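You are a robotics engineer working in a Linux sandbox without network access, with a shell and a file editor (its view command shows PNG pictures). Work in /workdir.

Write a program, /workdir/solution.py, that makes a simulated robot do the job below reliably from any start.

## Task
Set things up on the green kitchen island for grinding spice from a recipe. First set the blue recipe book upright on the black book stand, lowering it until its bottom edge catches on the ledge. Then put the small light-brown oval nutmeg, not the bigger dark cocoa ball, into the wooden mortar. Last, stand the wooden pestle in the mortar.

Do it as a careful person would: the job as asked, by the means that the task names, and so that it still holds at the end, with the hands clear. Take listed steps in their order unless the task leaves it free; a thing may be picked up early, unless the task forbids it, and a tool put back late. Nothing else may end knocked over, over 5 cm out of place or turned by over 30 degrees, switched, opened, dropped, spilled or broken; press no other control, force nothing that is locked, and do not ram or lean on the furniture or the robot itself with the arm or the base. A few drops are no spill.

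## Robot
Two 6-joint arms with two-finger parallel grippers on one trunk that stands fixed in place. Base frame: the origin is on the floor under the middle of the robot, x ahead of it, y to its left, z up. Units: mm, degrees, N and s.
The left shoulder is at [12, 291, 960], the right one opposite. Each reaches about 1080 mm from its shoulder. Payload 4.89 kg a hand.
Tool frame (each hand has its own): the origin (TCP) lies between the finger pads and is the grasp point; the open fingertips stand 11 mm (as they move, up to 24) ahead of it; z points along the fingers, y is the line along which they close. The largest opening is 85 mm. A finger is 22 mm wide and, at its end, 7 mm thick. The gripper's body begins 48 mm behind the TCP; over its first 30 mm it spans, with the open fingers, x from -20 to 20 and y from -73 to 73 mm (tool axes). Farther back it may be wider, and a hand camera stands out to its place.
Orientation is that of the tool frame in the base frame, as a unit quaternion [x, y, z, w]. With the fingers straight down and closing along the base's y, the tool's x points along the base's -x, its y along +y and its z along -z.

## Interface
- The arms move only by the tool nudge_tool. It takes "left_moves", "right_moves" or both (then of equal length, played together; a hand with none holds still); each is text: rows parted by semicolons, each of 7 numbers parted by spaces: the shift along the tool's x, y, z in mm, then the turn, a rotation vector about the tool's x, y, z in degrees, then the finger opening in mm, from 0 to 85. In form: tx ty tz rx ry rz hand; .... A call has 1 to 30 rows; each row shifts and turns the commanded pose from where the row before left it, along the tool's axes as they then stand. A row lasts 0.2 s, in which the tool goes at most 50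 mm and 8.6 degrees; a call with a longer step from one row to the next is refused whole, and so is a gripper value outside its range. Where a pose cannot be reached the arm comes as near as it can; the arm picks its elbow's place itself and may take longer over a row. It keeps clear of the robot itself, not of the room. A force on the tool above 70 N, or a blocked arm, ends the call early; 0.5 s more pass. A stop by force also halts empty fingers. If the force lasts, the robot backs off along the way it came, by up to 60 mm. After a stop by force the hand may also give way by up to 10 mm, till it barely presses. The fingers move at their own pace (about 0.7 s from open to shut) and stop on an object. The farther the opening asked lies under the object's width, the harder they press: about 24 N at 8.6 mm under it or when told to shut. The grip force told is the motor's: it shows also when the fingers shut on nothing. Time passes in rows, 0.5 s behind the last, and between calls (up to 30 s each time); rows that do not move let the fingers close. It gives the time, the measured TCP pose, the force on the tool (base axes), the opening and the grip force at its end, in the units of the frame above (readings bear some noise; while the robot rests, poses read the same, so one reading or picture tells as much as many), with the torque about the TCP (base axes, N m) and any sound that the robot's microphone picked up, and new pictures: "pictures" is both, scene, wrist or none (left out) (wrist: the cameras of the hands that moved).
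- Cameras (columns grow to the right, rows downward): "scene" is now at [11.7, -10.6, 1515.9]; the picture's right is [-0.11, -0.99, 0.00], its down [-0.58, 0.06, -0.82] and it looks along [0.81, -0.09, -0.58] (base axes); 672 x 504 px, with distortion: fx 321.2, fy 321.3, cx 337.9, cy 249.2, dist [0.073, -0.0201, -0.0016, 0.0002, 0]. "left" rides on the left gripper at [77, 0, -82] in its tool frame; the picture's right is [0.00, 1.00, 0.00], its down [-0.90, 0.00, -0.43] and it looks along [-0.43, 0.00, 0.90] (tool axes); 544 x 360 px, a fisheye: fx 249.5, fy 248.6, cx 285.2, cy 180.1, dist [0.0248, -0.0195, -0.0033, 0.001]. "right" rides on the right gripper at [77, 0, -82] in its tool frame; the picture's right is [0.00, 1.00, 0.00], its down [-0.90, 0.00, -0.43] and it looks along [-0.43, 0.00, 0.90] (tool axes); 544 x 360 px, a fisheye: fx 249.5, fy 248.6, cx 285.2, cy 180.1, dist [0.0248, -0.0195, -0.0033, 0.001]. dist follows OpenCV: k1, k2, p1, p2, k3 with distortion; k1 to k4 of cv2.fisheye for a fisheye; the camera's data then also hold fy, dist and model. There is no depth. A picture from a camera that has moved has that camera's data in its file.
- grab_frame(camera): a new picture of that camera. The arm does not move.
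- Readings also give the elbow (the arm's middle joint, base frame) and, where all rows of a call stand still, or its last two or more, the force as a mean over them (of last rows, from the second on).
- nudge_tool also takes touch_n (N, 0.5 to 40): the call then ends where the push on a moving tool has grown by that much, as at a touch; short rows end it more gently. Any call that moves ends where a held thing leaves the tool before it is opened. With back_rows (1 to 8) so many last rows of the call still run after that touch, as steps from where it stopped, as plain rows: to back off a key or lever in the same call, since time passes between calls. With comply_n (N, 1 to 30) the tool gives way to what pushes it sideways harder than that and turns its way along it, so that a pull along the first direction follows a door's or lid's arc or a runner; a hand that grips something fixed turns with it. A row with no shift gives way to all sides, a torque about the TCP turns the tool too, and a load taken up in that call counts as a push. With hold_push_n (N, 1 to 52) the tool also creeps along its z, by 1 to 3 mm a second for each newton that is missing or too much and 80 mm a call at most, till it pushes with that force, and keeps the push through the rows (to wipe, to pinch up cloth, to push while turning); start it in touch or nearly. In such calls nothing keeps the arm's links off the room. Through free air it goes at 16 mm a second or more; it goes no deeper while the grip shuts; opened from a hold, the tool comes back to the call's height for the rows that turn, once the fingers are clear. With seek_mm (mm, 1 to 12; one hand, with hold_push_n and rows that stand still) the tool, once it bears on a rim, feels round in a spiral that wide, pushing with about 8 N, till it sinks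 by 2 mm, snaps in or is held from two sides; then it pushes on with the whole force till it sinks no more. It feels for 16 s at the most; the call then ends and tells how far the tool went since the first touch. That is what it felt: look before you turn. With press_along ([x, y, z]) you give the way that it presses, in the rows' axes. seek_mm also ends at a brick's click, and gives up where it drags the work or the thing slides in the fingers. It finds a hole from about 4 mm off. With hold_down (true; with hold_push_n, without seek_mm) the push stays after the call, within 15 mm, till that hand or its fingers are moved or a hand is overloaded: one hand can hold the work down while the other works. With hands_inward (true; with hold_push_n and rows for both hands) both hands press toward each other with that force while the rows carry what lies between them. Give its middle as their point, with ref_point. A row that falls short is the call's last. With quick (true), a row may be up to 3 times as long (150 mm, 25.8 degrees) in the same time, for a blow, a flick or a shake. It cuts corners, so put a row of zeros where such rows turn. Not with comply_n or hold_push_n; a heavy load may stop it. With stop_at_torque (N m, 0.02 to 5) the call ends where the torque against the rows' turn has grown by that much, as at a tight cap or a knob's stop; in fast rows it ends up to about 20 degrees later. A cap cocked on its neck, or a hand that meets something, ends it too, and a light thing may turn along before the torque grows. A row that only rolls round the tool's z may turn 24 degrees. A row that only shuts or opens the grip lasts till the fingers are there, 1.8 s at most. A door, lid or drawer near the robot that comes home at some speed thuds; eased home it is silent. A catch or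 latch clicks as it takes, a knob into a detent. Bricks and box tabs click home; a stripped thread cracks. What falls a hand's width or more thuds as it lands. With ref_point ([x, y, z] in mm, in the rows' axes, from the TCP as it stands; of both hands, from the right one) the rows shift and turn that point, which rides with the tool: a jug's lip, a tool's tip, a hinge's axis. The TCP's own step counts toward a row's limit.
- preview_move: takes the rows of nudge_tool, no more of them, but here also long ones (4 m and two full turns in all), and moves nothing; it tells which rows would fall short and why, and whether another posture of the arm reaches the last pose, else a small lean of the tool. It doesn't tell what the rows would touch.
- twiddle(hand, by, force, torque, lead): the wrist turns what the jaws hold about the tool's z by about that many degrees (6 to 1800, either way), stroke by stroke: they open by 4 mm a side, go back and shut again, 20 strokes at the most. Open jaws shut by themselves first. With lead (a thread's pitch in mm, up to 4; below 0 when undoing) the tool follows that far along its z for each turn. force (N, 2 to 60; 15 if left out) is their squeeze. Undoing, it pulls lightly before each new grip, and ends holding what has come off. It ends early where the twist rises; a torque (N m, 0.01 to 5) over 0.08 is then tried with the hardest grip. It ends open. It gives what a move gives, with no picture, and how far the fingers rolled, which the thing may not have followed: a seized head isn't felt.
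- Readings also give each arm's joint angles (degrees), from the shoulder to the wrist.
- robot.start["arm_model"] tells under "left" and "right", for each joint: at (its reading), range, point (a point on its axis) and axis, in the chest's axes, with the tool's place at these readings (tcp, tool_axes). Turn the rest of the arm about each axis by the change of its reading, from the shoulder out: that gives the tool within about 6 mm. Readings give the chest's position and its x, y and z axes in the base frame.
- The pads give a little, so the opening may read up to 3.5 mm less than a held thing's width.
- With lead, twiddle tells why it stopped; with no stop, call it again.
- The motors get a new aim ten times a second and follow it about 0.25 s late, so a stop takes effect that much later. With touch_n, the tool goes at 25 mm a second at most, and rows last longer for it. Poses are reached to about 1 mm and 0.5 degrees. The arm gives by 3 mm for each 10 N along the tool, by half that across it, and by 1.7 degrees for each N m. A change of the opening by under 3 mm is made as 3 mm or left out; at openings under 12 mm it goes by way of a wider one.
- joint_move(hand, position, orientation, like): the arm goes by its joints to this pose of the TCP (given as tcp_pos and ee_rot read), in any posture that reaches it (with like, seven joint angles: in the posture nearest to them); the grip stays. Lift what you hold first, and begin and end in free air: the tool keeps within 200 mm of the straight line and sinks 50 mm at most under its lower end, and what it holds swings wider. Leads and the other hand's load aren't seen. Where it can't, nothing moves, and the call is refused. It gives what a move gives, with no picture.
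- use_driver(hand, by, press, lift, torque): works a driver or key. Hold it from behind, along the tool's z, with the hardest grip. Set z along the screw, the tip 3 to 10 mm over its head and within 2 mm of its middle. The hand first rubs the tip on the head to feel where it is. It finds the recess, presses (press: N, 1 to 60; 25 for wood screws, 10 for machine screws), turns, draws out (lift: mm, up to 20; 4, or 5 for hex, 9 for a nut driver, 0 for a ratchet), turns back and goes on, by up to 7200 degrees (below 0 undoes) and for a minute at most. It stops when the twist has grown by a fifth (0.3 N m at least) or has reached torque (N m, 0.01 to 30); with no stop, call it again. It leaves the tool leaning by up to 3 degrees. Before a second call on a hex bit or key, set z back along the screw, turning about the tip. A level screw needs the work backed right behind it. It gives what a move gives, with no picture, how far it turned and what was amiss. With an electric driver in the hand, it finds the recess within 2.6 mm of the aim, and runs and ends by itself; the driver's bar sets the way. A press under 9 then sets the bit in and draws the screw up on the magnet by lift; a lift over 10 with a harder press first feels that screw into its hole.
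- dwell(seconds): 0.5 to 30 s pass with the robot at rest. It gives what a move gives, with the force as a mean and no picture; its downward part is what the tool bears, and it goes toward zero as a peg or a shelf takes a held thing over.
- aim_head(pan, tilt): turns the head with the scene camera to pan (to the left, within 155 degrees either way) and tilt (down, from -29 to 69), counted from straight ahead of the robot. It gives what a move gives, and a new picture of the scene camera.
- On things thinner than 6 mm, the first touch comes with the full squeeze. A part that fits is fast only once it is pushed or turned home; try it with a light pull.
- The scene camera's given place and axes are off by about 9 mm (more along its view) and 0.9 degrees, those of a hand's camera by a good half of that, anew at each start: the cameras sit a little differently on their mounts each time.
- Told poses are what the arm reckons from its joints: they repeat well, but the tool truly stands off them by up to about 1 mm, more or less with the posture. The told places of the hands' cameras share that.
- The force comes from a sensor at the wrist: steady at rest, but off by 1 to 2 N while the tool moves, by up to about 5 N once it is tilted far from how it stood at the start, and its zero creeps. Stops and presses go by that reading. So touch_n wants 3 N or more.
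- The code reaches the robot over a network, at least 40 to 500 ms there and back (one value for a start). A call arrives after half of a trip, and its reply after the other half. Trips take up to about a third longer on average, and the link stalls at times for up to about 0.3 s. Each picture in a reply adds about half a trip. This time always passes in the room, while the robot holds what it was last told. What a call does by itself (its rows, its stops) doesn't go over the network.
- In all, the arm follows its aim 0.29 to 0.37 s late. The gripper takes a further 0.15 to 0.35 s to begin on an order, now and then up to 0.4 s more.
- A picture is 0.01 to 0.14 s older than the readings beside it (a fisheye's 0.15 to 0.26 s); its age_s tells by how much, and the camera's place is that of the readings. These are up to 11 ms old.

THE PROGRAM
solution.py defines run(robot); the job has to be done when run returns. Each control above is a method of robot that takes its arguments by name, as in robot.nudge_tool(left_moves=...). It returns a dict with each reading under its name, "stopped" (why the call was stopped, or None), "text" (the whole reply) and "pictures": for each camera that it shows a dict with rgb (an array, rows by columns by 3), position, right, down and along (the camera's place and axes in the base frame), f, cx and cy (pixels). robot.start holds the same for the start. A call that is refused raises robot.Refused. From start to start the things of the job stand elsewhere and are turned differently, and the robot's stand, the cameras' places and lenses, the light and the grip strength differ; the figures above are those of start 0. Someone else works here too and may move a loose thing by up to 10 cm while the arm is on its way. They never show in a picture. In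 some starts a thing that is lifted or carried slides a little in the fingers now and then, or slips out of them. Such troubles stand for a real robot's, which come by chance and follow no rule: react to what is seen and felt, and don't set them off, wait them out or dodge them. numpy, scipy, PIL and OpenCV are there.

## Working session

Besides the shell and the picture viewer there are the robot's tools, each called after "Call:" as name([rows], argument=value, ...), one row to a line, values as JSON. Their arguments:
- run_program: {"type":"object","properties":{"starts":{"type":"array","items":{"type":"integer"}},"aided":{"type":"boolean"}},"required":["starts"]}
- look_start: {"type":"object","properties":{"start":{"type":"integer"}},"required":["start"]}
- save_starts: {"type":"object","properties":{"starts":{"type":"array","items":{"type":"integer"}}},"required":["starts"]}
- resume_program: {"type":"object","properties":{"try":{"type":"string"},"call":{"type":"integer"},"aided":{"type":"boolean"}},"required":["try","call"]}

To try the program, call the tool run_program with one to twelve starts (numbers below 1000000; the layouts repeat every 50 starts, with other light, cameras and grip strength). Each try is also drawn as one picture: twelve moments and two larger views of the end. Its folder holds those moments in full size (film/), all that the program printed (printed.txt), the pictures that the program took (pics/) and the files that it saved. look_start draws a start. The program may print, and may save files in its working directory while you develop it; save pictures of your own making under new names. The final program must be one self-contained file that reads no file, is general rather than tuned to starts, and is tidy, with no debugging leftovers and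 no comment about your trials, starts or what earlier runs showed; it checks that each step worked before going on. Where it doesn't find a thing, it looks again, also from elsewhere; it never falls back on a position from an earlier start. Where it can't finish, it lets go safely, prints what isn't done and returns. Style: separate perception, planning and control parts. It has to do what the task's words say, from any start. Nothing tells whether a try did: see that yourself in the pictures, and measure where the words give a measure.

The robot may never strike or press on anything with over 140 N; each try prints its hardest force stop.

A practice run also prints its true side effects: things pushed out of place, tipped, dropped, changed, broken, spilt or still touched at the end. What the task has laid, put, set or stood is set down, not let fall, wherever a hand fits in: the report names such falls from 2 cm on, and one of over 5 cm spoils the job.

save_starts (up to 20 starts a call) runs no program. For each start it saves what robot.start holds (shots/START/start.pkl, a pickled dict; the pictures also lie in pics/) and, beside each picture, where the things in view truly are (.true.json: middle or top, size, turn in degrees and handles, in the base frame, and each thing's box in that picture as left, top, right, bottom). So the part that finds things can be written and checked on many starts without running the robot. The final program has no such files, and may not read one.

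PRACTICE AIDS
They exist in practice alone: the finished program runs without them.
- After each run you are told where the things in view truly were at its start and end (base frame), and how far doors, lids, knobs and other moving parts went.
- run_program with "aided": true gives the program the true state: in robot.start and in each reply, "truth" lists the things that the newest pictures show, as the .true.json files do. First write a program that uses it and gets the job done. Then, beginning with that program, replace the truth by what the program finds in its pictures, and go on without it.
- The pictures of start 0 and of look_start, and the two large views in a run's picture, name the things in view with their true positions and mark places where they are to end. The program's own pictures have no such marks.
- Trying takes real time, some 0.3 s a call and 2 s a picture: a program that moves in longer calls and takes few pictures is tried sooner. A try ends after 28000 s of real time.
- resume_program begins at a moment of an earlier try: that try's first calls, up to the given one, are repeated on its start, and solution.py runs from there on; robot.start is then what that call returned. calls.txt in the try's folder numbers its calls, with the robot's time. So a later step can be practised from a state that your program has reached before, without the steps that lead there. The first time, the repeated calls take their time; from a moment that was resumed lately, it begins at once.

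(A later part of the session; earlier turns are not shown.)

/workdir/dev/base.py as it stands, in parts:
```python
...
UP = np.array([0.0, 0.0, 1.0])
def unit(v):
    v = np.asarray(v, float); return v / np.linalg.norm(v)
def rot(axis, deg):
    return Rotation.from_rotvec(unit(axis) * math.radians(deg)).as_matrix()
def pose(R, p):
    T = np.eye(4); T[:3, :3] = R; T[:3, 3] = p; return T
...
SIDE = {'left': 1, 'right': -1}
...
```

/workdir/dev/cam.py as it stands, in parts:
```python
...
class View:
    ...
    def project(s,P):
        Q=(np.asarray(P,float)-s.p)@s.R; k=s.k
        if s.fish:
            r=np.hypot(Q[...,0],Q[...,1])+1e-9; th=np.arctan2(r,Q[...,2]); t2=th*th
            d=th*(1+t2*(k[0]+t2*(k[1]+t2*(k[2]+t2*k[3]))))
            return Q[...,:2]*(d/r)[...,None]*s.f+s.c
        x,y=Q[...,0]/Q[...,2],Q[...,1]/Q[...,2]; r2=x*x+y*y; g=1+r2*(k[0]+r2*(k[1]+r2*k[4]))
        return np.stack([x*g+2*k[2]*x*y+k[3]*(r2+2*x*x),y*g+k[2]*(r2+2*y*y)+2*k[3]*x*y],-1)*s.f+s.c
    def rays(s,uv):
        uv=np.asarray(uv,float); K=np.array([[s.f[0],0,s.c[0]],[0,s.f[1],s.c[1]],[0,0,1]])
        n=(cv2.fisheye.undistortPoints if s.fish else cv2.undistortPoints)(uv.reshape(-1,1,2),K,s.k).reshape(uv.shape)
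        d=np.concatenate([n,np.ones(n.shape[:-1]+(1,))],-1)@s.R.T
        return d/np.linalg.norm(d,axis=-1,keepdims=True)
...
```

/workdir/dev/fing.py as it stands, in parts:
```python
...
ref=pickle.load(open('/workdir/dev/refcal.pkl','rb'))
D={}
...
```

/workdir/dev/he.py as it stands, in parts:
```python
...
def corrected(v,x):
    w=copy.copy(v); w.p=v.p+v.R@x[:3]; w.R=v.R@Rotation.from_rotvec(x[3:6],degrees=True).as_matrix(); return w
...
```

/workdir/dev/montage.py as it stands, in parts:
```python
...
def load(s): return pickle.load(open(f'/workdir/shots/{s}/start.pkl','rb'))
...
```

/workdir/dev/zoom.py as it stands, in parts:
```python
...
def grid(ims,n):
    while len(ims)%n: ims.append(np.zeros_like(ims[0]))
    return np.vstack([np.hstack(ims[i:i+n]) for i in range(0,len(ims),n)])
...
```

View /workdir/view/a.png

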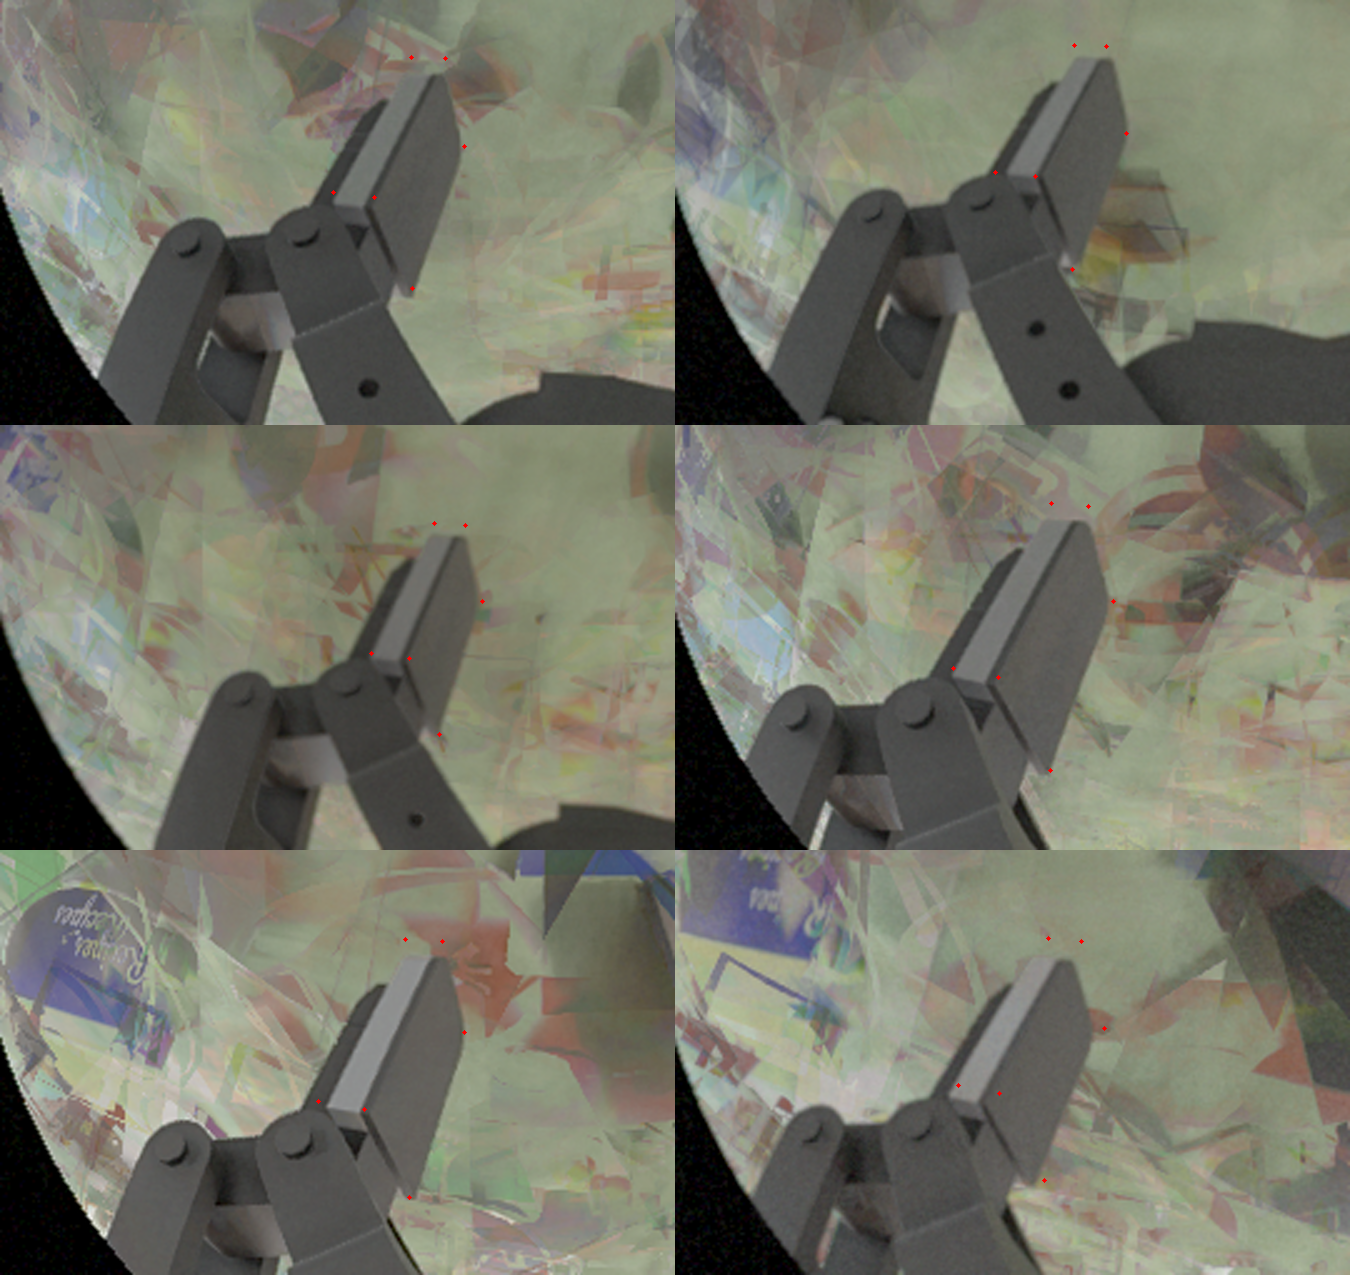

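```bash
cd /workdir; cat > dev/fing2.py <<'E'
import sys; sys.path.insert(0,'/workdir/dev')
from fing import *
from scipy.sparse import lil_matrix
v0=corrected(D[2,'left'],ref[2,'left'])
def bp(u,x):
    d=v0.rays(np.array(u)/2.5-.5+[20,190]); return v0.p+d*(x-v0.p[0])/d[0]
# dark side on the right of the direction in the picture
init=[((419,73),(438,74),11,11),((446,86),(461,136),8,-9),((461,158),(420,278),-11,-11),((106,364),(163,246),11,11),((394,318),(448,415),19,19),((318,415),(298,356),19,19),
((234,237),(264,235),7,7),((190,218),(208,218),11,11),((284,212),(304,206),19,19),((548,373),(603,376),20,20),((476,414),(530,394),20,20),((394,102),(411,78),11,11),((322,192),(352,140),6,6)]
SEG=np.array([[bp(a,xa),bp(b,xb)] for a,b,xa,xb in init]); NS=[4,6,12,12,10,6,4,2,2,6,5,3,6]
def pts(SEG):
    P=[];T=[];I=[]
    for i,((a,b),n) in enumerate(zip(SEG,NS)):
        p=a+(b-a)*((np.arange(n)+.5)/n)[:,None]; t=np.tile(unit(b-a),(n,1))
        P+=[p,p*[1,-1,1]]; T+=[t,-t*[1,-1,1]]; I+=[i]*(2*n)
    return np.vstack(P),np.vstack(T),np.array(I)
def normals(v,P,T):
    uv=v.project(P); d=v.project(P+.1*T)-uv; d/=np.linalg.norm(d,axis=-1,keepdims=True); return uv,np.stack([d[...,1],-d[...,0]],-1)
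def samp(im,uv):
    return cv2.remap(im,uv[...,0].astype(np.float32),uv[...,1].astype(np.float32),cv2.INTER_LINEAR,borderMode=cv2.BORDER_REPLICATE)
def coarse(v,P,T):
    g=cv2.GaussianBlur(np.log(v.rgb.mean(2)+15).astype(np.float32),(0,0),1.5)
    S=np.stack(np.meshgrid(np.arange(-13,13.1,1),np.arange(-13,13.1,1),np.arange(-24,24.1,2)),-1).reshape(-1,3)
    uv,n=normals(v,P[None,::2]-(S@v.R.T)[:,None],T[None,::2])
    sc=np.clip(samp(g,uv+2*n)-samp(g,uv-2*n),-.1,.35)*(uv[...,1]<357)
    return np.r_[S[sc.sum(1).argmax()],0,0,0]
def measure(v,P,T,L):
    g=cv2.GaussianBlur(v.rgb.mean(2).astype(np.float32),(0,0),.7)
    uv,n=normals(v,P,T); k=np.arange(-L-1,L+1.01,.25); pr=samp(g,uv[:,None]+k[None,:,None]*n[:,None])
    gr=pr[:,8:]-pr[:,:-8]; k=k[4:-4]; gr=cv2.GaussianBlur(gr,(0,0),2,sigmaY=1e-3); j=gr.argmax(1); m=gr.max(1); ok=(j>0)&(j<len(k)-1)&(m>6)&(uv[:,1]<356)&(np.hypot(*(uv-v.c).T)<268)
    j=j.clip(1,len(k)-2); r=np.arange(len(j)); off=k[j]+.25*(gr[r,j+1]-gr[r,j-1])/(2*(2*gr[r,j]-gr[r,j+1]-gr[r,j-1])+1e-6)
    return uv+n*off.clip(-L,L)[:,None],n,ok*np.minimum(1,m/15)
SD=np.array([4,4,8,.35,.35,.35])
def fit(v,P,T,x=None):
    x=coarse(v,P,T) if x is None else x
    for L in (4,3,2):
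        m,n,w=measure(corrected(v,x),P,T,L)
        x=least_squares(lambda x:np.r_[w*((corrected(v,x).project(P)-m)*n).sum(1),x/SD*.5],x,loss='cauchy',f_scale=L*.2).x
    return x
if __name__=='__main__':
    V=[(D[k],ref[k]) for k in D]
    for s in range(0,40,2):
        d=load(s)
        for h in SIDE:
            v=View(d['pictures'][h]); T=pose(Rotation.from_quat(d[h+'_ee_rot']).as_matrix(),d[h+'_tcp_pos']); C=np.linalg.inv(T)@pose(v.R,v.p); v.R=C[:3,:3]; v.p=C[:3,3]; V.append((v,None))
    P,T,I=pts(SEG); X=np.array([r if r is not None else fit(v,P,T) for v,r in V]); S0=SEG.copy()
    for it in range(4):
        P,T,I=pts(SEG); M=[measure(corrected(v,x),P,T,4 if it<1 else 2) for (v,r),x in zip(V,X)]
        ray=(S0-v0.p)/np.linalg.norm(S0-v0.p,axis=-1,keepdims=True); tan=(S0[:,1]-S0[:,0])[:,None]; tan=tan/np.linalg.norm(tan,axis=-1,keepdims=True)
        ns=SEG.size; npt=len(P)
        def res(z):
            S=z[:ns].reshape(SEG.shape); P=pts(S)[0]; out=[]
            for (v,r),x,(m,n,w) in zip(V,z[ns:].reshape(-1,6),M):
                out.append(w*((corrected(v,x).project(P)-m)*n).sum(1)*(1 if r is not None else .6)); out.append(x/SD*.3 if r is None else (x-r)/[.5,.5,1.5,.07,.07,.07]*.3)
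            out.append(((S-S0)/5*.3).ravel())
            return np.concatenate(out)
        J=lil_matrix((len(V)*(npt+6)+ns,ns+6*len(V))); J[:,:ns]=1
        for i in range(len(V)): J[i*(npt+6):(i+1)*(npt+6),ns+6*i:ns+6*i+6]=1
        r=least_squares(res,np.r_[SEG.ravel(),X.ravel()],jac_sparsity=J,loss='soft_l1',f_scale=.3,max_nfev=25,x_scale='jac')
        SEG=r.x[:ns].reshape(SEG.shape); X=r.x[ns:].reshape(-1,6)
    e=r.fun[:-ns].reshape(len(V),-1)[:10,:npt]
    for i,s in enumerate(SEG): print(s.round(1).tolist(),np.median(abs(e[:,I==i][e[:,I==i]!=0])).round(2))
    print('mean',X.mean(0).round(2),'sd',X.std(0).round(2))
    pickle.dump(SEG,open('/workdir/dev/seg.pkl','wb'))
    P,T,I=pts(SEG)
    for k in D:
        x=fit(D[k],P,T); v=copy.copy(D[k]); v.rgb=np.median(v.all[:3],0); y=fit(v,P,T); v.rgb=v.all[0].astype(np.float32); z=fit(v,P,T)
        print(k,(x-ref[k]).round(2),(y-x).round(2),(z-x).round(2))
E
time python3 dev/fing2.py
```

```text
[[12.1, -46.6, 5.2], [11.8, -41.5, 5.1]] 0.15
[[7.1, -41.0, 6.8], [-8.9, -41.7, 7.6]] 0.17
[[-7.8, -41.1, 7.5], [-7.9, -41.1, -25.0]] 0.11
[[14.2, -68.5, -63.7], [14.4, -70.7, -45.6]] 0.11
[[18.7, -27.5, -52.2], [18.9, -20.0, -61.0]] 0.11
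[[19.4, -32.4, -63.9], [18.8, -38.3, -57.2]] 0.14
[[9.2, -66.8, -37.4], [9.0, -61.9, -35.5]] 0.14
[[12.0, -73.0, -39.1], [13.3, -70.5, -38.1]] 0.14
[[19.6, -48.9, -37.9], [20.0, -48.6, -38.2]] 0.11
[[12.1, -14.9, -50.2], [12.7, -8.3, -50.6]] 0.13
[[16.9, -14.1, -56.2], [14.9, -11.3, -53.1]] 0.67
[[13.1, -47.5, -4.2], [13.5, -47.0, 3.3]] 0.16
[[6.0, -55.5, -22.0], [6.0, -55.6, -8.7]] nan
mean [ 0.29  1.2  -0.29  0.05  0.06 -0.05] sd [4.3  3.32 6.05 0.27 0.44 0.31]
(2, 'left') [-0.95 -0.15  1.86  0.05  0.14  0.08] [ 1.53  0.58 -0.74  0.17 -0.65  0.26] [ 1.6   0.71 -0.83  0.31 -0.73  0.21]
(2, 'right') [-0.21  0.41 -2.18  0.26  0.06  0.24] [ 3.900e+00  1.640e+00 -1.199e+01  1.350e+00 -1.000e-02 -1.090e+00] [ 12.2   10.04 -17.9    0.23  -0.27  -0.39]
(4, 'left') [-0.41 -0.63 -2.25 -0.21  0.05  0.11] [-0.16  0.07 -0.    0.03  0.03 -0.05] [-0.06  0.11 -0.03  0.07 -0.01 -0.07]
(4, 'right') [-0.58 -0.06 -1.81 -0.24  0.01  0.31] [ 0.08  0.24 -0.19  0.2  -0.08 -0.03] [-0.1  -0.04  0.06 -0.01  0.03 -0.05]
(5, 'left') [-0.34 -0.33 -0.08  0.01 -0.02  0.02] [-0.04 -0.    0.05 -0.09  0.01 -0.01] [-0.08  0.07 -0.    0.03  0.03 -0.03]
(5, 'right') [ 0.   -0.16  0.85 -0.3   0.01  0.16] [-0.15  0.15 -0.06  0.14  0.07 -0.03] [ 0.06  0.1  -0.01  0.1  -0.07 -0.07]
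(18, 'left') [-0.85  1.1   2.5  -0.1   0.16  0.06] [-0.01 -0.01  0.04 -0.08 -0.01  0.02] [-0.07 -0.05  0.03 -0.07  0.02 -0.02]
(18, 'right') [-0.86 -0.08  0.59  0.11  0.11 -0.25] [ 0.18 -0.05  0.06 -0.07 -0.14 -0.01] [-0.12 -0.12  0.09 -0.13  0.07 -0.01]
(30, 'left') [ 0.36  0.74  0.03  0.28 -0.22  0.22] [ 0.08  1.   -0.49  0.62 -0.06  0.02] [-13.36  -7.16 -40.67   0.37   0.34  -0.35]
(30, 'right') [ 2.29 -0.05  0.71  0.01 -0.48  0.46] [-0.1   0.1  -0.    0.05  0.13  0.03] [-0.27 -0.24  0.39 -0.05  0.05 -0.15]
numpy/_core/fromnumeric.py:3860: RuntimeWarning: Mean of empty slice.
  return _methods._mean(a, axis=axis, dtype=dtype,
numpy/_core/_methods.py:144: RuntimeWarning: invalid value encountered in scalar divide
  ret = ret.dtype.type(ret / rcount)

real	0m59.004s
user	0m56.618s
sys	0m2.761s
```

```bash
cd /workdir; cat > dev/fing3.py <<'E'
import sys; sys.path.insert(0,'/workdir/dev')
import fing2
from fing2 import *
def build(z):
    w,yi,yo,zt,z2,y3=z[:6]
    S=[[(w,-yo+1.5,zt),(w,-yi-1.5,zt)],[(w-2,-yi,z2),(-w+2,-yi,z2)],[(-w,-y3,5),(-w,-y3,-24)],[(w,-yo,-2),(w,-yo,6)]]
    x,a,b=z[6:9]; S.append([(x,a,-66),(x,b,-47)])
    x,a,b,c,d=z[9:14]; S.append([(x,a,-52),(x,b,-62)]); S.append([(x,c,-64),(x,d,-57)])
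    x,a,b=z[14:17]; S.append([(x,-68,a),(x,-63,b)])
    x,a=z[17:19]; S.append([(x,-15,a),(x,-9,a)])
    return np.array(S,float)
z0=np.array([10.5,42.3,49,7.5,7.7,42.3, 12,-70.5,-73, 19,-27.5,-19,-32.4,-38.3, 8,-37.2,-35.4, 12,-50.3])
fing2.NS[:]=[4,8,12,4,12,10,5,3,5]
V=[(D[k],ref[k]) for k in D]
for s in range(0,40):
    d=load(s)
    for h in SIDE:
        v=View(d['pictures'][h]); T=pose(Rotation.from_quat(d[h+'_ee_rot']).as_matrix(),d[h+'_tcp_pos']); C=np.linalg.inv(T)@pose(v.R,v.p); v.R=C[:3,:3]; v.p=C[:3,3]; V.append((v,None))
P,T,I=pts(build(z0)); X=np.array([r if r is not None else fit(v,P,T) for v,r in V]); z=z0.copy()
for it in range(4):
    P,T,I=pts(build(z)); M=[measure(corrected(v,x),P,T,4 if it<1 else 2) for (v,r),x in zip(V,X)]
    keep=[i for i in range(len(V)) if it==0 or i<10 or np.mean((M[i][2]>.5)&(abs(((corrected(V[i][0],X[i]).project(P)-M[i][0])*M[i][1]).sum(1))<.6))>.65]
    V=[V[i] for i in keep]; X=X[keep]; M=[M[i] for i in keep]
    ns=len(z); npt=len(P)
    def res(y):
        P=pts(build(y[:ns]))[0]; out=[]
        for (v,r),x,(m,n,w) in zip(V,y[ns:].reshape(-1,6),M):
            out.append(w*((corrected(v,x).project(P)-m)*n).sum(1)*(1 if r is not None else .6)); out.append(x/SD*.3 if r is None else (x-r)/[.5,.5,1.5,.07,.07,.07]*.6)
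        out.append(((y[:ns]-z0)/3*.3))
        return np.concatenate(out)
    J=lil_matrix((len(V)*(npt+6)+ns,ns+6*len(V))); J[:,:ns]=1
    for i in range(len(V)): J[i*(npt+6):(i+1)*(npt+6),ns+6*i:ns+6*i+6]=1
    r=least_squares(res,np.r_[z,X.ravel()],jac_sparsity=J,loss='soft_l1',f_scale=.3,max_nfev=25,x_scale='jac')
    z=r.x[:ns]; X=r.x[ns:].reshape(-1,6)
SEG=build(z); e=r.fun[:-ns].reshape(len(V),-1)[:10,:npt]
for i,s in enumerate(SEG): print(s.round(2).tolist(),np.median(abs(e[:,I==i][e[:,I==i]!=0])).round(2))
print(len(V),'mean',X.mean(0).round(2),'sd',X.std(0).round(2))
pickle.dump(SEG,open('/workdir/dev/seg.pkl','wb'))
P,T,I=pts(SEG)
for k in D:
    x=fit(D[k],P,T); v=copy.copy(D[k]); v.rgb=np.mean(v.all[:3],0); y=fit(v,P,T)
    a,b=corrected(v,y),corrected(v,ref[k]); Q=np.array([0,0,220.]); 
    print(k,(x-ref[k]).round(2),(y-ref[k]).round(2),'at 300',((Q-a.p)@a.R-(Q-b.p)@b.R).round(1))
E
time python3 dev/fing3.py
```

```text
[[10.77, -47.67, 6.54], [10.77, -44.42, 6.54]] 0.21
[[8.77, -42.92, 10.53], [-8.77, -42.92, 10.53]] 0.14
[[-10.77, -42.52, 5.0], [-10.77, -42.52, -24.0]] 0.09
[[10.77, -49.17, -2.0], [10.77, -49.17, 6.0]] 0.16
[[12.05, -70.53, -66.0], [12.05, -72.99, -47.0]] 0.1
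[[16.94, -27.86, -52.0], [16.94, -19.3, -62.0]] 0.1
[[16.94, -33.16, -64.0], [16.94, -39.11, -57.0]] 0.15
[[7.59, -68.0, -35.0], [7.59, -63.0, -33.72]] 0.19
[[9.98, -15.0, -49.46], [9.98, -9.0, -49.46]] 0.1
37 mean [ 0.21  1.48 -3.6   0.01  0.1  -0.11] sd [3.5  3.21 6.11 0.25 0.33 0.32]
(2, 'left') [-0.98  0.11  1.74  0.11  0.11  0.07] [-0.97  0.04  1.8   0.05  0.1   0.08] at 300 [ 0.4  0.2 -1.7]
(2, 'right') [-0.25 -0.12 -1.28  0.09 -0.02  0.22] [ 1.39 -5.77 -8.13 -0.98  0.19 -0.56] at 300 [-1.9  0.6  7.2]
(4, 'left') [-0.4  -0.33 -2.62 -0.16  0.06  0.09] [-0.4  -0.23 -2.65 -0.12  0.03  0.07] at 300 [ 0.1 -0.4  2.5]
(4, 'right') [-0.67  0.06 -1.92 -0.15 -0.05  0.28] [-0.64  0.08 -1.95 -0.17 -0.05  0.29] at 300 [ 0.6 -1.   1.8]
(5, 'left') [-0.36 -0.14 -0.3   0.07 -0.02  0.01] [-0.38 -0.19 -0.24 -0.02 -0.01  0.02] at 300 [0.4 0.1 0.2]
(5, 'right') [ 0.11  0.06  0.75 -0.14 -0.03  0.15] [-0.03  0.09  0.79 -0.11  0.01  0.1 ] at 300 [-0.1 -0.7 -0.9]
(18, 'left') [-0.87  0.98  2.06 -0.11  0.12  0.04] [-1.02  0.98  2.11 -0.15  0.17  0.02] at 300 [ 0.1 -1.8 -2.2]
(18, 'right') [-0.97 -0.03  0.31  0.11  0.17 -0.31] [-0.92 -0.17  0.45 -0.05  0.12 -0.32] at 300 [ 0.6 -0.1 -0.5]
(30, 'left') [ 0.2   0.48  0.77  0.08 -0.18  0.18] [ -8.45  -5.75 -28.74   1.85  -1.39   0.27] at 300 [15.7 15.9 30.2]
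(30, 'right') [ 2.47 -0.52  1.44 -0.11 -0.46  0.45] [ 2.11 -0.42  1.48 -0.05 -0.34  0.36] at 300 [-0.7  0.2 -1.5]
real	0m33.803s
user	0m34.451s
sys	0m2.531s
```

```bash
cd /workdir; cat > dev/meas.py <<'E'
import sys; sys.path.insert(0,'/workdir/dev')
from he import *
ref=pickle.load(open('/workdir/dev/refcal.pkl','rb'))
def data(s):
    sh,tr=pickle.load(open(f'/workdir/runs/004_start{s}/shots.pkl','rb')); V=[]
    for p in sh:
        v=View(p)
        if p['hand']!='scene': v=corrected(v,ref[s,p['hand']])
        v.tag=p['tag']; v.hand=p['hand']; V.append(v)
    return V,tr
def box(T,lo,hi):
    c=np.array([[x,y,z] for x in (lo[0],hi[0]) for y in (lo[1],hi[1]) for z in (lo[2],hi[2])],float)@T[:3,:3].T+T[:3,3]
    return [np.linspace(c[i],c[j],12) for i in range(8) for j in range(i) if bin(i^j).count('1')==1]
def zoom(v,c,rad,lines,size=520,g=.55):
    u=v.project(c); h=rad/np.linalg.norm(c-v.p)*v.f[0]; k=size/2/h
    M=np.array([[k,0,size/2-u[0]*k],[0,k,size/2-u[1]*k]])
    o=cv2.warpAffine((255*(v.rgb[:,:,::-1]/255.)**g).astype(np.uint8),M,(size,size),flags=cv2.INTER_CUBIC)
    for L in lines:
        for p in (v.project(L)-u)*k+size/2: cv2.circle(o,tuple(int(round(a)) for a in p),1,(0,0,255),-1)
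    return o
def stand_lines(T):
    P=T@pose(rot([1,0,0],-18),[0,-12,8])
    return box(T,(-90,-60,0),(90,60,8))+box(T,(-90,-60,0),(90,-54,30))+box(P,(-90,0,0),(90,6,204))
if __name__=='__main__':
    ims=[]
    for s in (5,18,30):
        V,tr=data(s); t=tr['book stand']; T=pose(rot(UP,t['yaw']),[*t['centre'][:2],940])
        for v in V:
            if v.tag=='stand': ims.append(zoom(v,np.array(t['centre']),170,stand_lines(T)))
    cv2.imwrite('/workdir/view/a.png',grid(ims,3))
E
python3 dev/meas.py
```

```text
(no output)
```

View /workdir/view/a.png

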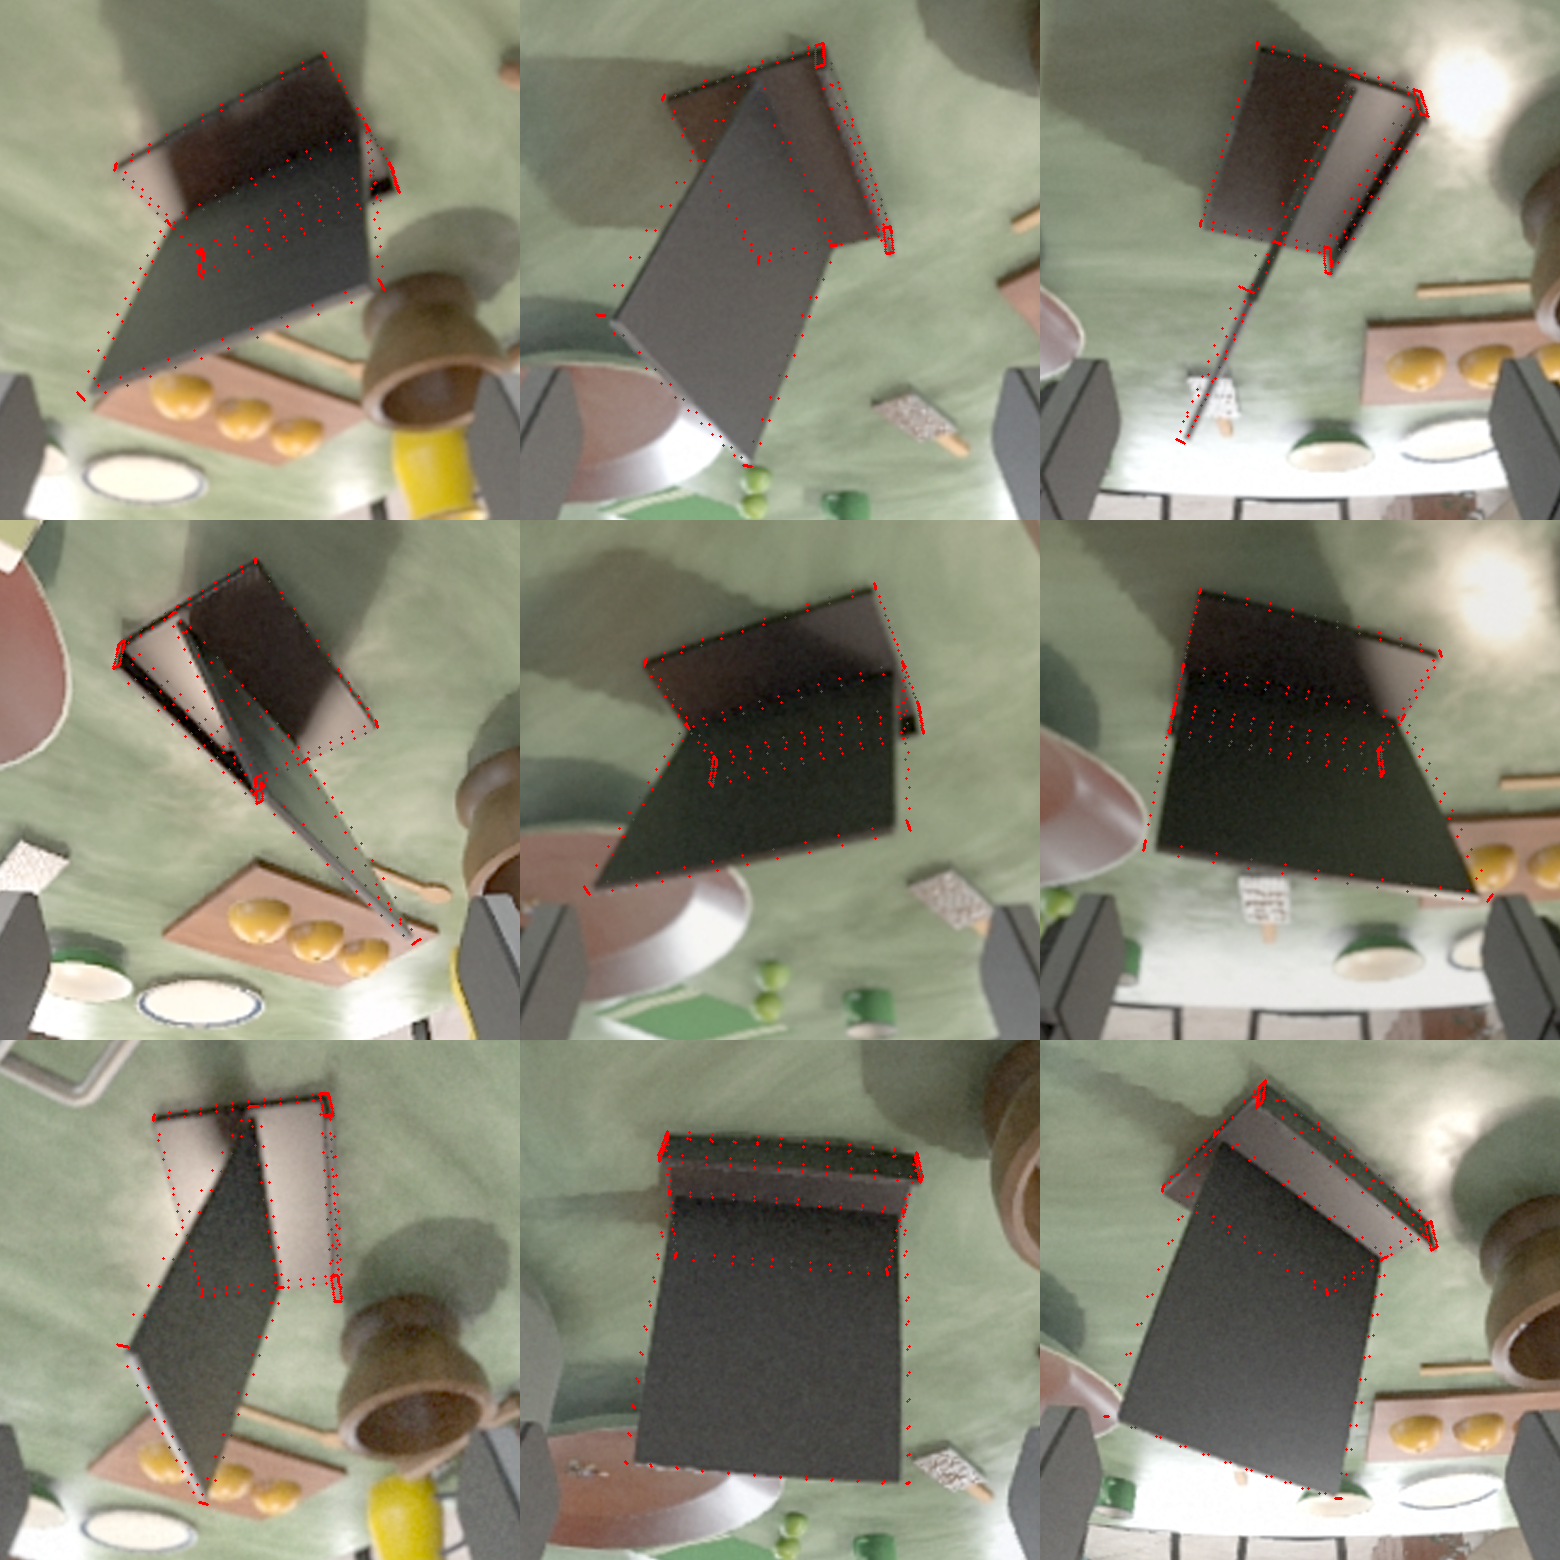

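```bash
cd /workdir; cat > dev/shapefit.py <<'E'
import sys; sys.path.insert(0,'/workdir/dev')
from meas import *
from scipy.spatial import ConvexHull
def app(T,P): return np.asarray(P,float)@T[:3,:3].T+T[:3,3]
class Solid:
    def __init__(s,P):
        s.P=np.asarray(P,float); h=ConvexHull(s.P); s.pl=h.equations; s.c=s.P.mean(0)
        E=[(i,j,*np.delete(h.simplices[i],k)) for i in range(len(s.pl)) for k,j in enumerate(h.neighbors[i]) if j>i]
        s.E=np.array(E)
    def hit(s,eye,D):
        den=D@s.pl[:,:3].T; t=-(s.pl[:,:3]@eye+s.pl[:,3])/np.where(abs(den)<1e-9,1e-9,den)
        a=np.where(den<0,t,-1e9).max(1); b=np.where(den>=0,t,1e9).min(1); return np.where((a<b)&(b>0),a,np.inf)
def outline(solids,eye,step=6):
    out=[]
    for i,s in enumerate(solids):
        f=s.pl[:,:3]@eye+s.pl[:,3]>0
        for _,_,a,b in s.E[f[s.E[:,0]]!=f[s.E[:,1]]]:
            A,B=s.P[a],s.P[b]; n=max(1,round(np.linalg.norm(B-A)/step)); m=unit(np.cross(B-A,A-eye)); m*=np.sign(m@(A-s.c))
            for t in (np.arange(n)+.5)/n: out.append((*(A+(B-A)*t),*m,i,a,b,t))
    o=np.array(out); D=o[:,:3]+1.5*o[:,3:6]-eye
    return o[np.all([np.isinf(s.hit(eye,D)) for s in solids],0)]
def bx(lo,hi,T=np.eye(4)): return app(T,[[x,y,z] for x in (lo[0],hi[0]) for y in (lo[1],hi[1]) for z in (lo[2],hi[2])])
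def samp(im,uv): return cv2.remap(im,uv[...,0].astype(np.float32),uv[...,1].astype(np.float32),cv2.INTER_LINEAR)
FM=np.zeros((360,544),np.uint8); cv2.circle(FM,(285,180),262,1,-1); FM[-3:]=0; FM[:3]=0
cv2.fillPoly(FM,[np.array([[30,360],[50,270],[150,205],[215,205],[205,315],[365,315],[355,205],[415,205],[520,270],[544,360]])],0)
def meas(v,P,m,L):
    d=np.linalg.norm(P-v.p,axis=1)/v.f[0]; k=np.arange(-L-1,L+1.01,.25)
    uv=v.project(P[:,None]+(d[:,None]*k)[...,None]*m[:,None]); pr=samp(cv2.GaussianBlur(np.sqrt(v.rgb.astype(np.float32)),(0,0),.7),uv)
    dc=pr[:,8:]-pr[:,:-8]; g=np.sqrt((dc**2).sum(2)+8*(dc[...,0]-dc[...,1])**2); k=k[4:-4]; j=g.argmax(1); ok=(j>0)&(j<len(k)-1)&(g.max(1)>1)&(samp(FM,v.project(P)[None])[0]>0)
    r=P+(d*k[j])[:,None]*m-v.p; r/=np.linalg.norm(r,axis=1,keepdims=True); n=m-r*(m*r).sum(1,keepdims=True)
    return n/d[:,None]*ok[:,None]
def fitshape(build,z0,sd,obs,possd=(1,1,.5)):
    """obs: list of (T, views); each has own x,y,yaw offset"""
    y=np.r_[z0,np.zeros(3*len(obs))]; n=len(z0); S=np.r_[sd,np.tile(possd,len(obs))]; y0=y.copy()
    def Ts(y): return [T@pose(rot(UP,a[2]),[a[0],a[1],0]) for (T,_),a in zip(obs,y[n:].reshape(-1,3))]
    for L in (6,4,3,2,2):
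        sol=[Solid(p) for p in build(y[:n])]; M=[]
        for i,T in enumerate(Ts(y)):
            for v in obs[i][1]:
                o=outline(sol,app(np.linalg.inv(T),v.p)); M.append((i,v,o,meas(v,app(T,o[:,:3]),o[:,3:6]@T[:3,:3].T,L)))
        def res(y):
            B=build(y[:n]); off=np.cumsum([0]+[len(b) for b in B]); B=np.vstack(B); TT=Ts(y); out=[(y-y0)/S*1.5]
            for i,v,o,N in M:
                b=off[o[:,6].astype(int)]; P=B[b+o[:,7].astype(int)]*(1-o[:,9:])+B[b+o[:,8].astype(int)]*o[:,9:]
                out.append(((app(TT[i],P)-v.p)*N).sum(1))
            return np.concatenate(out)
        r=least_squares(res,y,loss='soft_l1',f_scale=L*.15,max_nfev=15); y=r.x
    print(y[:n].round(1).tolist(),y[n:].reshape(-1,3).round(1).tolist(),np.median(abs(r.fun[r.fun!=0])).round(2))
    return y[:n],Ts(y)
def lathe(prof,n=32,ph=0):
    a=np.radians(ph)+np.arange(n)*2*np.pi/n; ring=lambda z,r:np.c_[r*np.cos(a),r*np.sin(a),np.full(n,z)]
    return [np.vstack([ring(*p),ring(*q)]) for p,q in zip(prof,prof[1:])]
if __name__=='__main__':
    DD={s:data(s) for s in (4,5,18,30)}
    def stand(z):
        bt,lt,lh,py,pt,pl,pw,an,lw=z
        return [bx((-90,-60,0),(90,60,bt)),bx((-lw,-60,0),(lw,-60+lt,lh)),bx((-pw,0,0),(pw,pt,pl),pose(rot([1,0,0],-an),[0,py,8]))]
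    obs=[(pose(rot(UP,tr['book stand']['yaw']),[*tr['book stand']['centre'][:2],940]),[v for v in V if v.tag in('stand','cal')]) for V,tr in DD.values()]
    z,_=fitshape(stand,[8,6,30,-14,6,204,85,18,90],[3]*9,obs)
    Z=[0,8,18,28,36,48,62,78,92,99,105]
    mort=lambda z:lathe(list(zip(Z,z)))
    obs=[(pose(np.eye(3),[*tr['wooden mortar']['centre'][:2],940]),[v for v in V if v.tag in('mortar','pestle','cal','stand')]) for V,tr in DD.values()]
    z,_=fitshape(mort,[48,54,54,46,46,56,64,69,72,72,69],[5]*11,obs)
    ims=[]
    for s in (5,30):
        V,tr=DD[s]; c=np.array(tr['wooden mortar']['centre']); T=pose(np.eye(3),[*c[:2],940]); sol=[Solid(p) for p in mort(z)]
        for v in V:
            if v.tag=='mortar': ims.append(zoom(v,c,100,[app(T,outline(sol,app(np.linalg.inv(T),v.p))[:,:3])],400,.5))
        for v in V:
            if v.tag=='pestle': ims.append(zoom(v,np.array(tr['pestle']['centre']),110,[],400))
        ims.append(zoom([v for v in V if v.tag=='stand'][-2],c,100,[],400,.5))
    cv2.imwrite('/workdir/view/a.png',grid(ims,4))
E
time python3 dev/shapefit.py
```

```text
[8.8, 4.8, 23.4, -12.2, 3.7, 202.4, 84.6, 18.0, 88.9] [[0.9, 0.3, 0.5], [-1.8, -1.2, 0.1], [-1.4, -0.7, -0.3], [-0.2, 1.2, -0.2]] 0.47
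[59.2, 61.1, 60.4, 46.0, 46.0, 58.8, 65.9, 71.1, 71.9, 72.3, 72.2] [[-0.3, -0.2, 0.0], [0.7, 1.8, 0.0], [-0.2, -0.6, -0.0], [0.0, 0.5, -0.0]] 0.46
real	0m15.386s
user	0m18.864s
sys	0m0.342s
```

View /workdir/view/a.png

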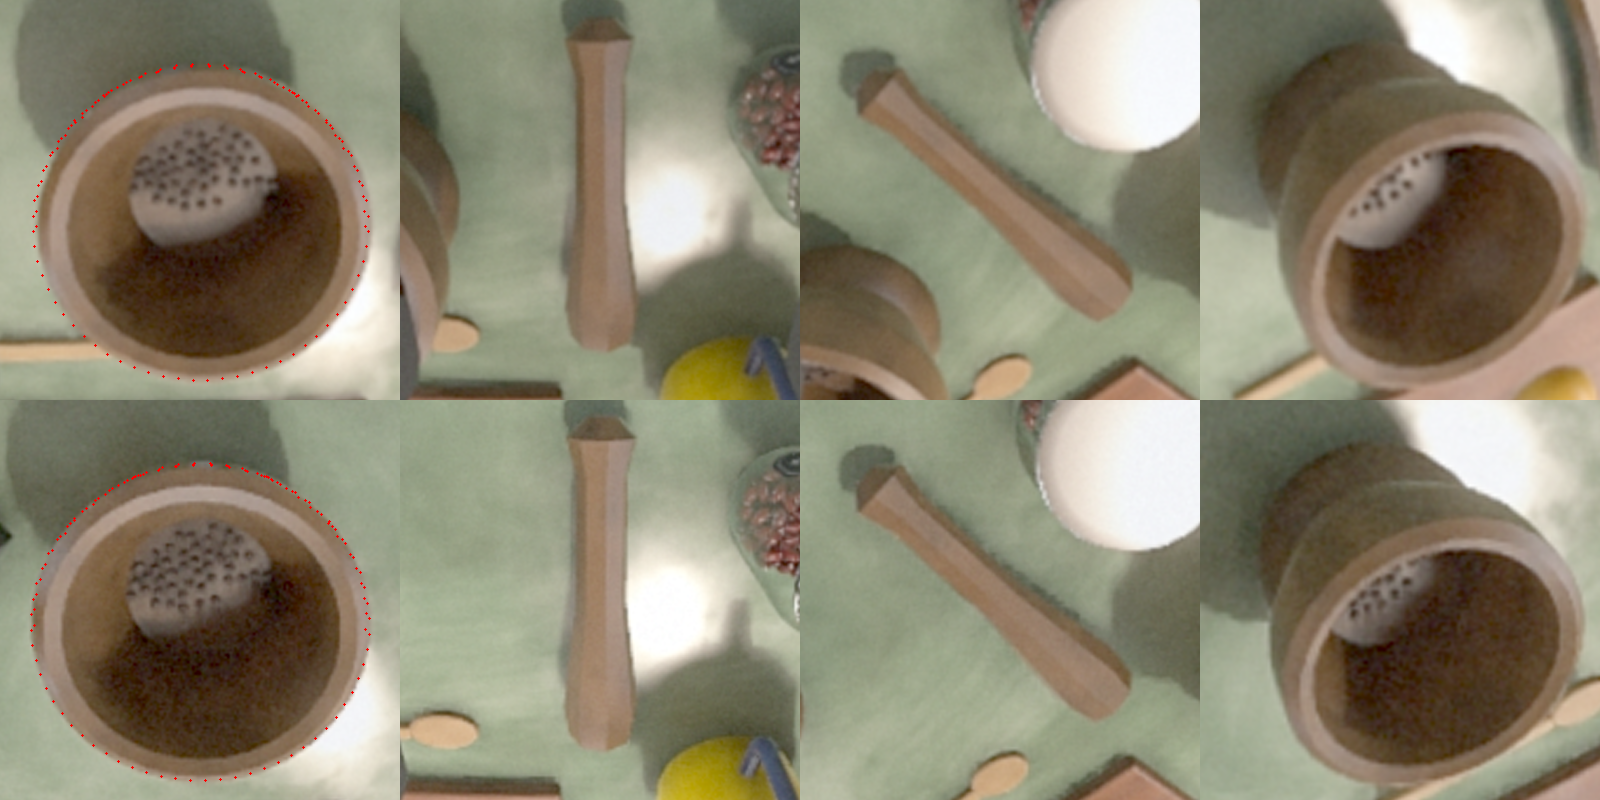

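```bash
cd /workdir; cat > dev/sf2.py <<'E'
import sys; sys.path.insert(0,'/workdir/dev')
from shapefit import *
DD={s:data(s) for s in (2,4,5,18,30)}
def pes(z):
    Z=[-100,z[0],z[1],z[2],z[3],z[4],100]; T=pose(rot([0,1,0],90+z[12]),[0,0,z[13]])
    return [app(T,p) for p in lathe(list(zip(Z,z[5:12])),8,9)]
obs=[(pose(rot(UP,180),[*tr['pestle']['centre'][:2],940]),[v for v in V if v.tag in('pestle','mortar')]) for V,tr in DD.values()]
z,TT=fitshape(pes,[-80,-50,0,65,92, 14,23,20,14,13,19,9, 1.8,21],[8]*5+[4]*7+[1,1],obs)
ims=[]
V,tr=DD[5]; sol=[Solid(p) for p in pes(z)]; T=TT[2]
for v in V:
    if v.tag=='pestle': ims.append(zoom(v,np.array(tr['pestle']['centre']),110,[app(T,outline(sol,app(np.linalg.inv(T),v.p))[:,:3])],400))
for s in (2,4,5):
  V,tr=DD[s]; c=np.array(tr['recipe book']['centre']); T=pose(rot(UP,-90)@rot([1,0,0],-30),c)
  for v in V:
    if v.tag=='book': ims.append(zoom(v,c+[0,0,30],150,box(T,(-80,-8,-115),(80,8,115))+[app(T,np.linspace((-80,-8,74),(80,-8,74),20))],400))
cv2.imwrite('/workdir/view/a.png',grid(ims,4))
E
time python3 dev/sf2.py
```

```text
[-90.2, -47.5, 3.1, 67.9, 90.8, 14.1, 21.7, 20.1, 13.6, 12.6, 17.1, 5.7, 0.1, 20.3] [[-0.7, -0.6, -0.0], [-1.0, 0.1, 0.1], [-0.8, -0.6, 0.1], [-0.0, 0.2, -0.2], [-0.5, -0.7, -0.0]] 0.42
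real	0m1.787s
user	0m2.584s
sys	0m0.192s
```

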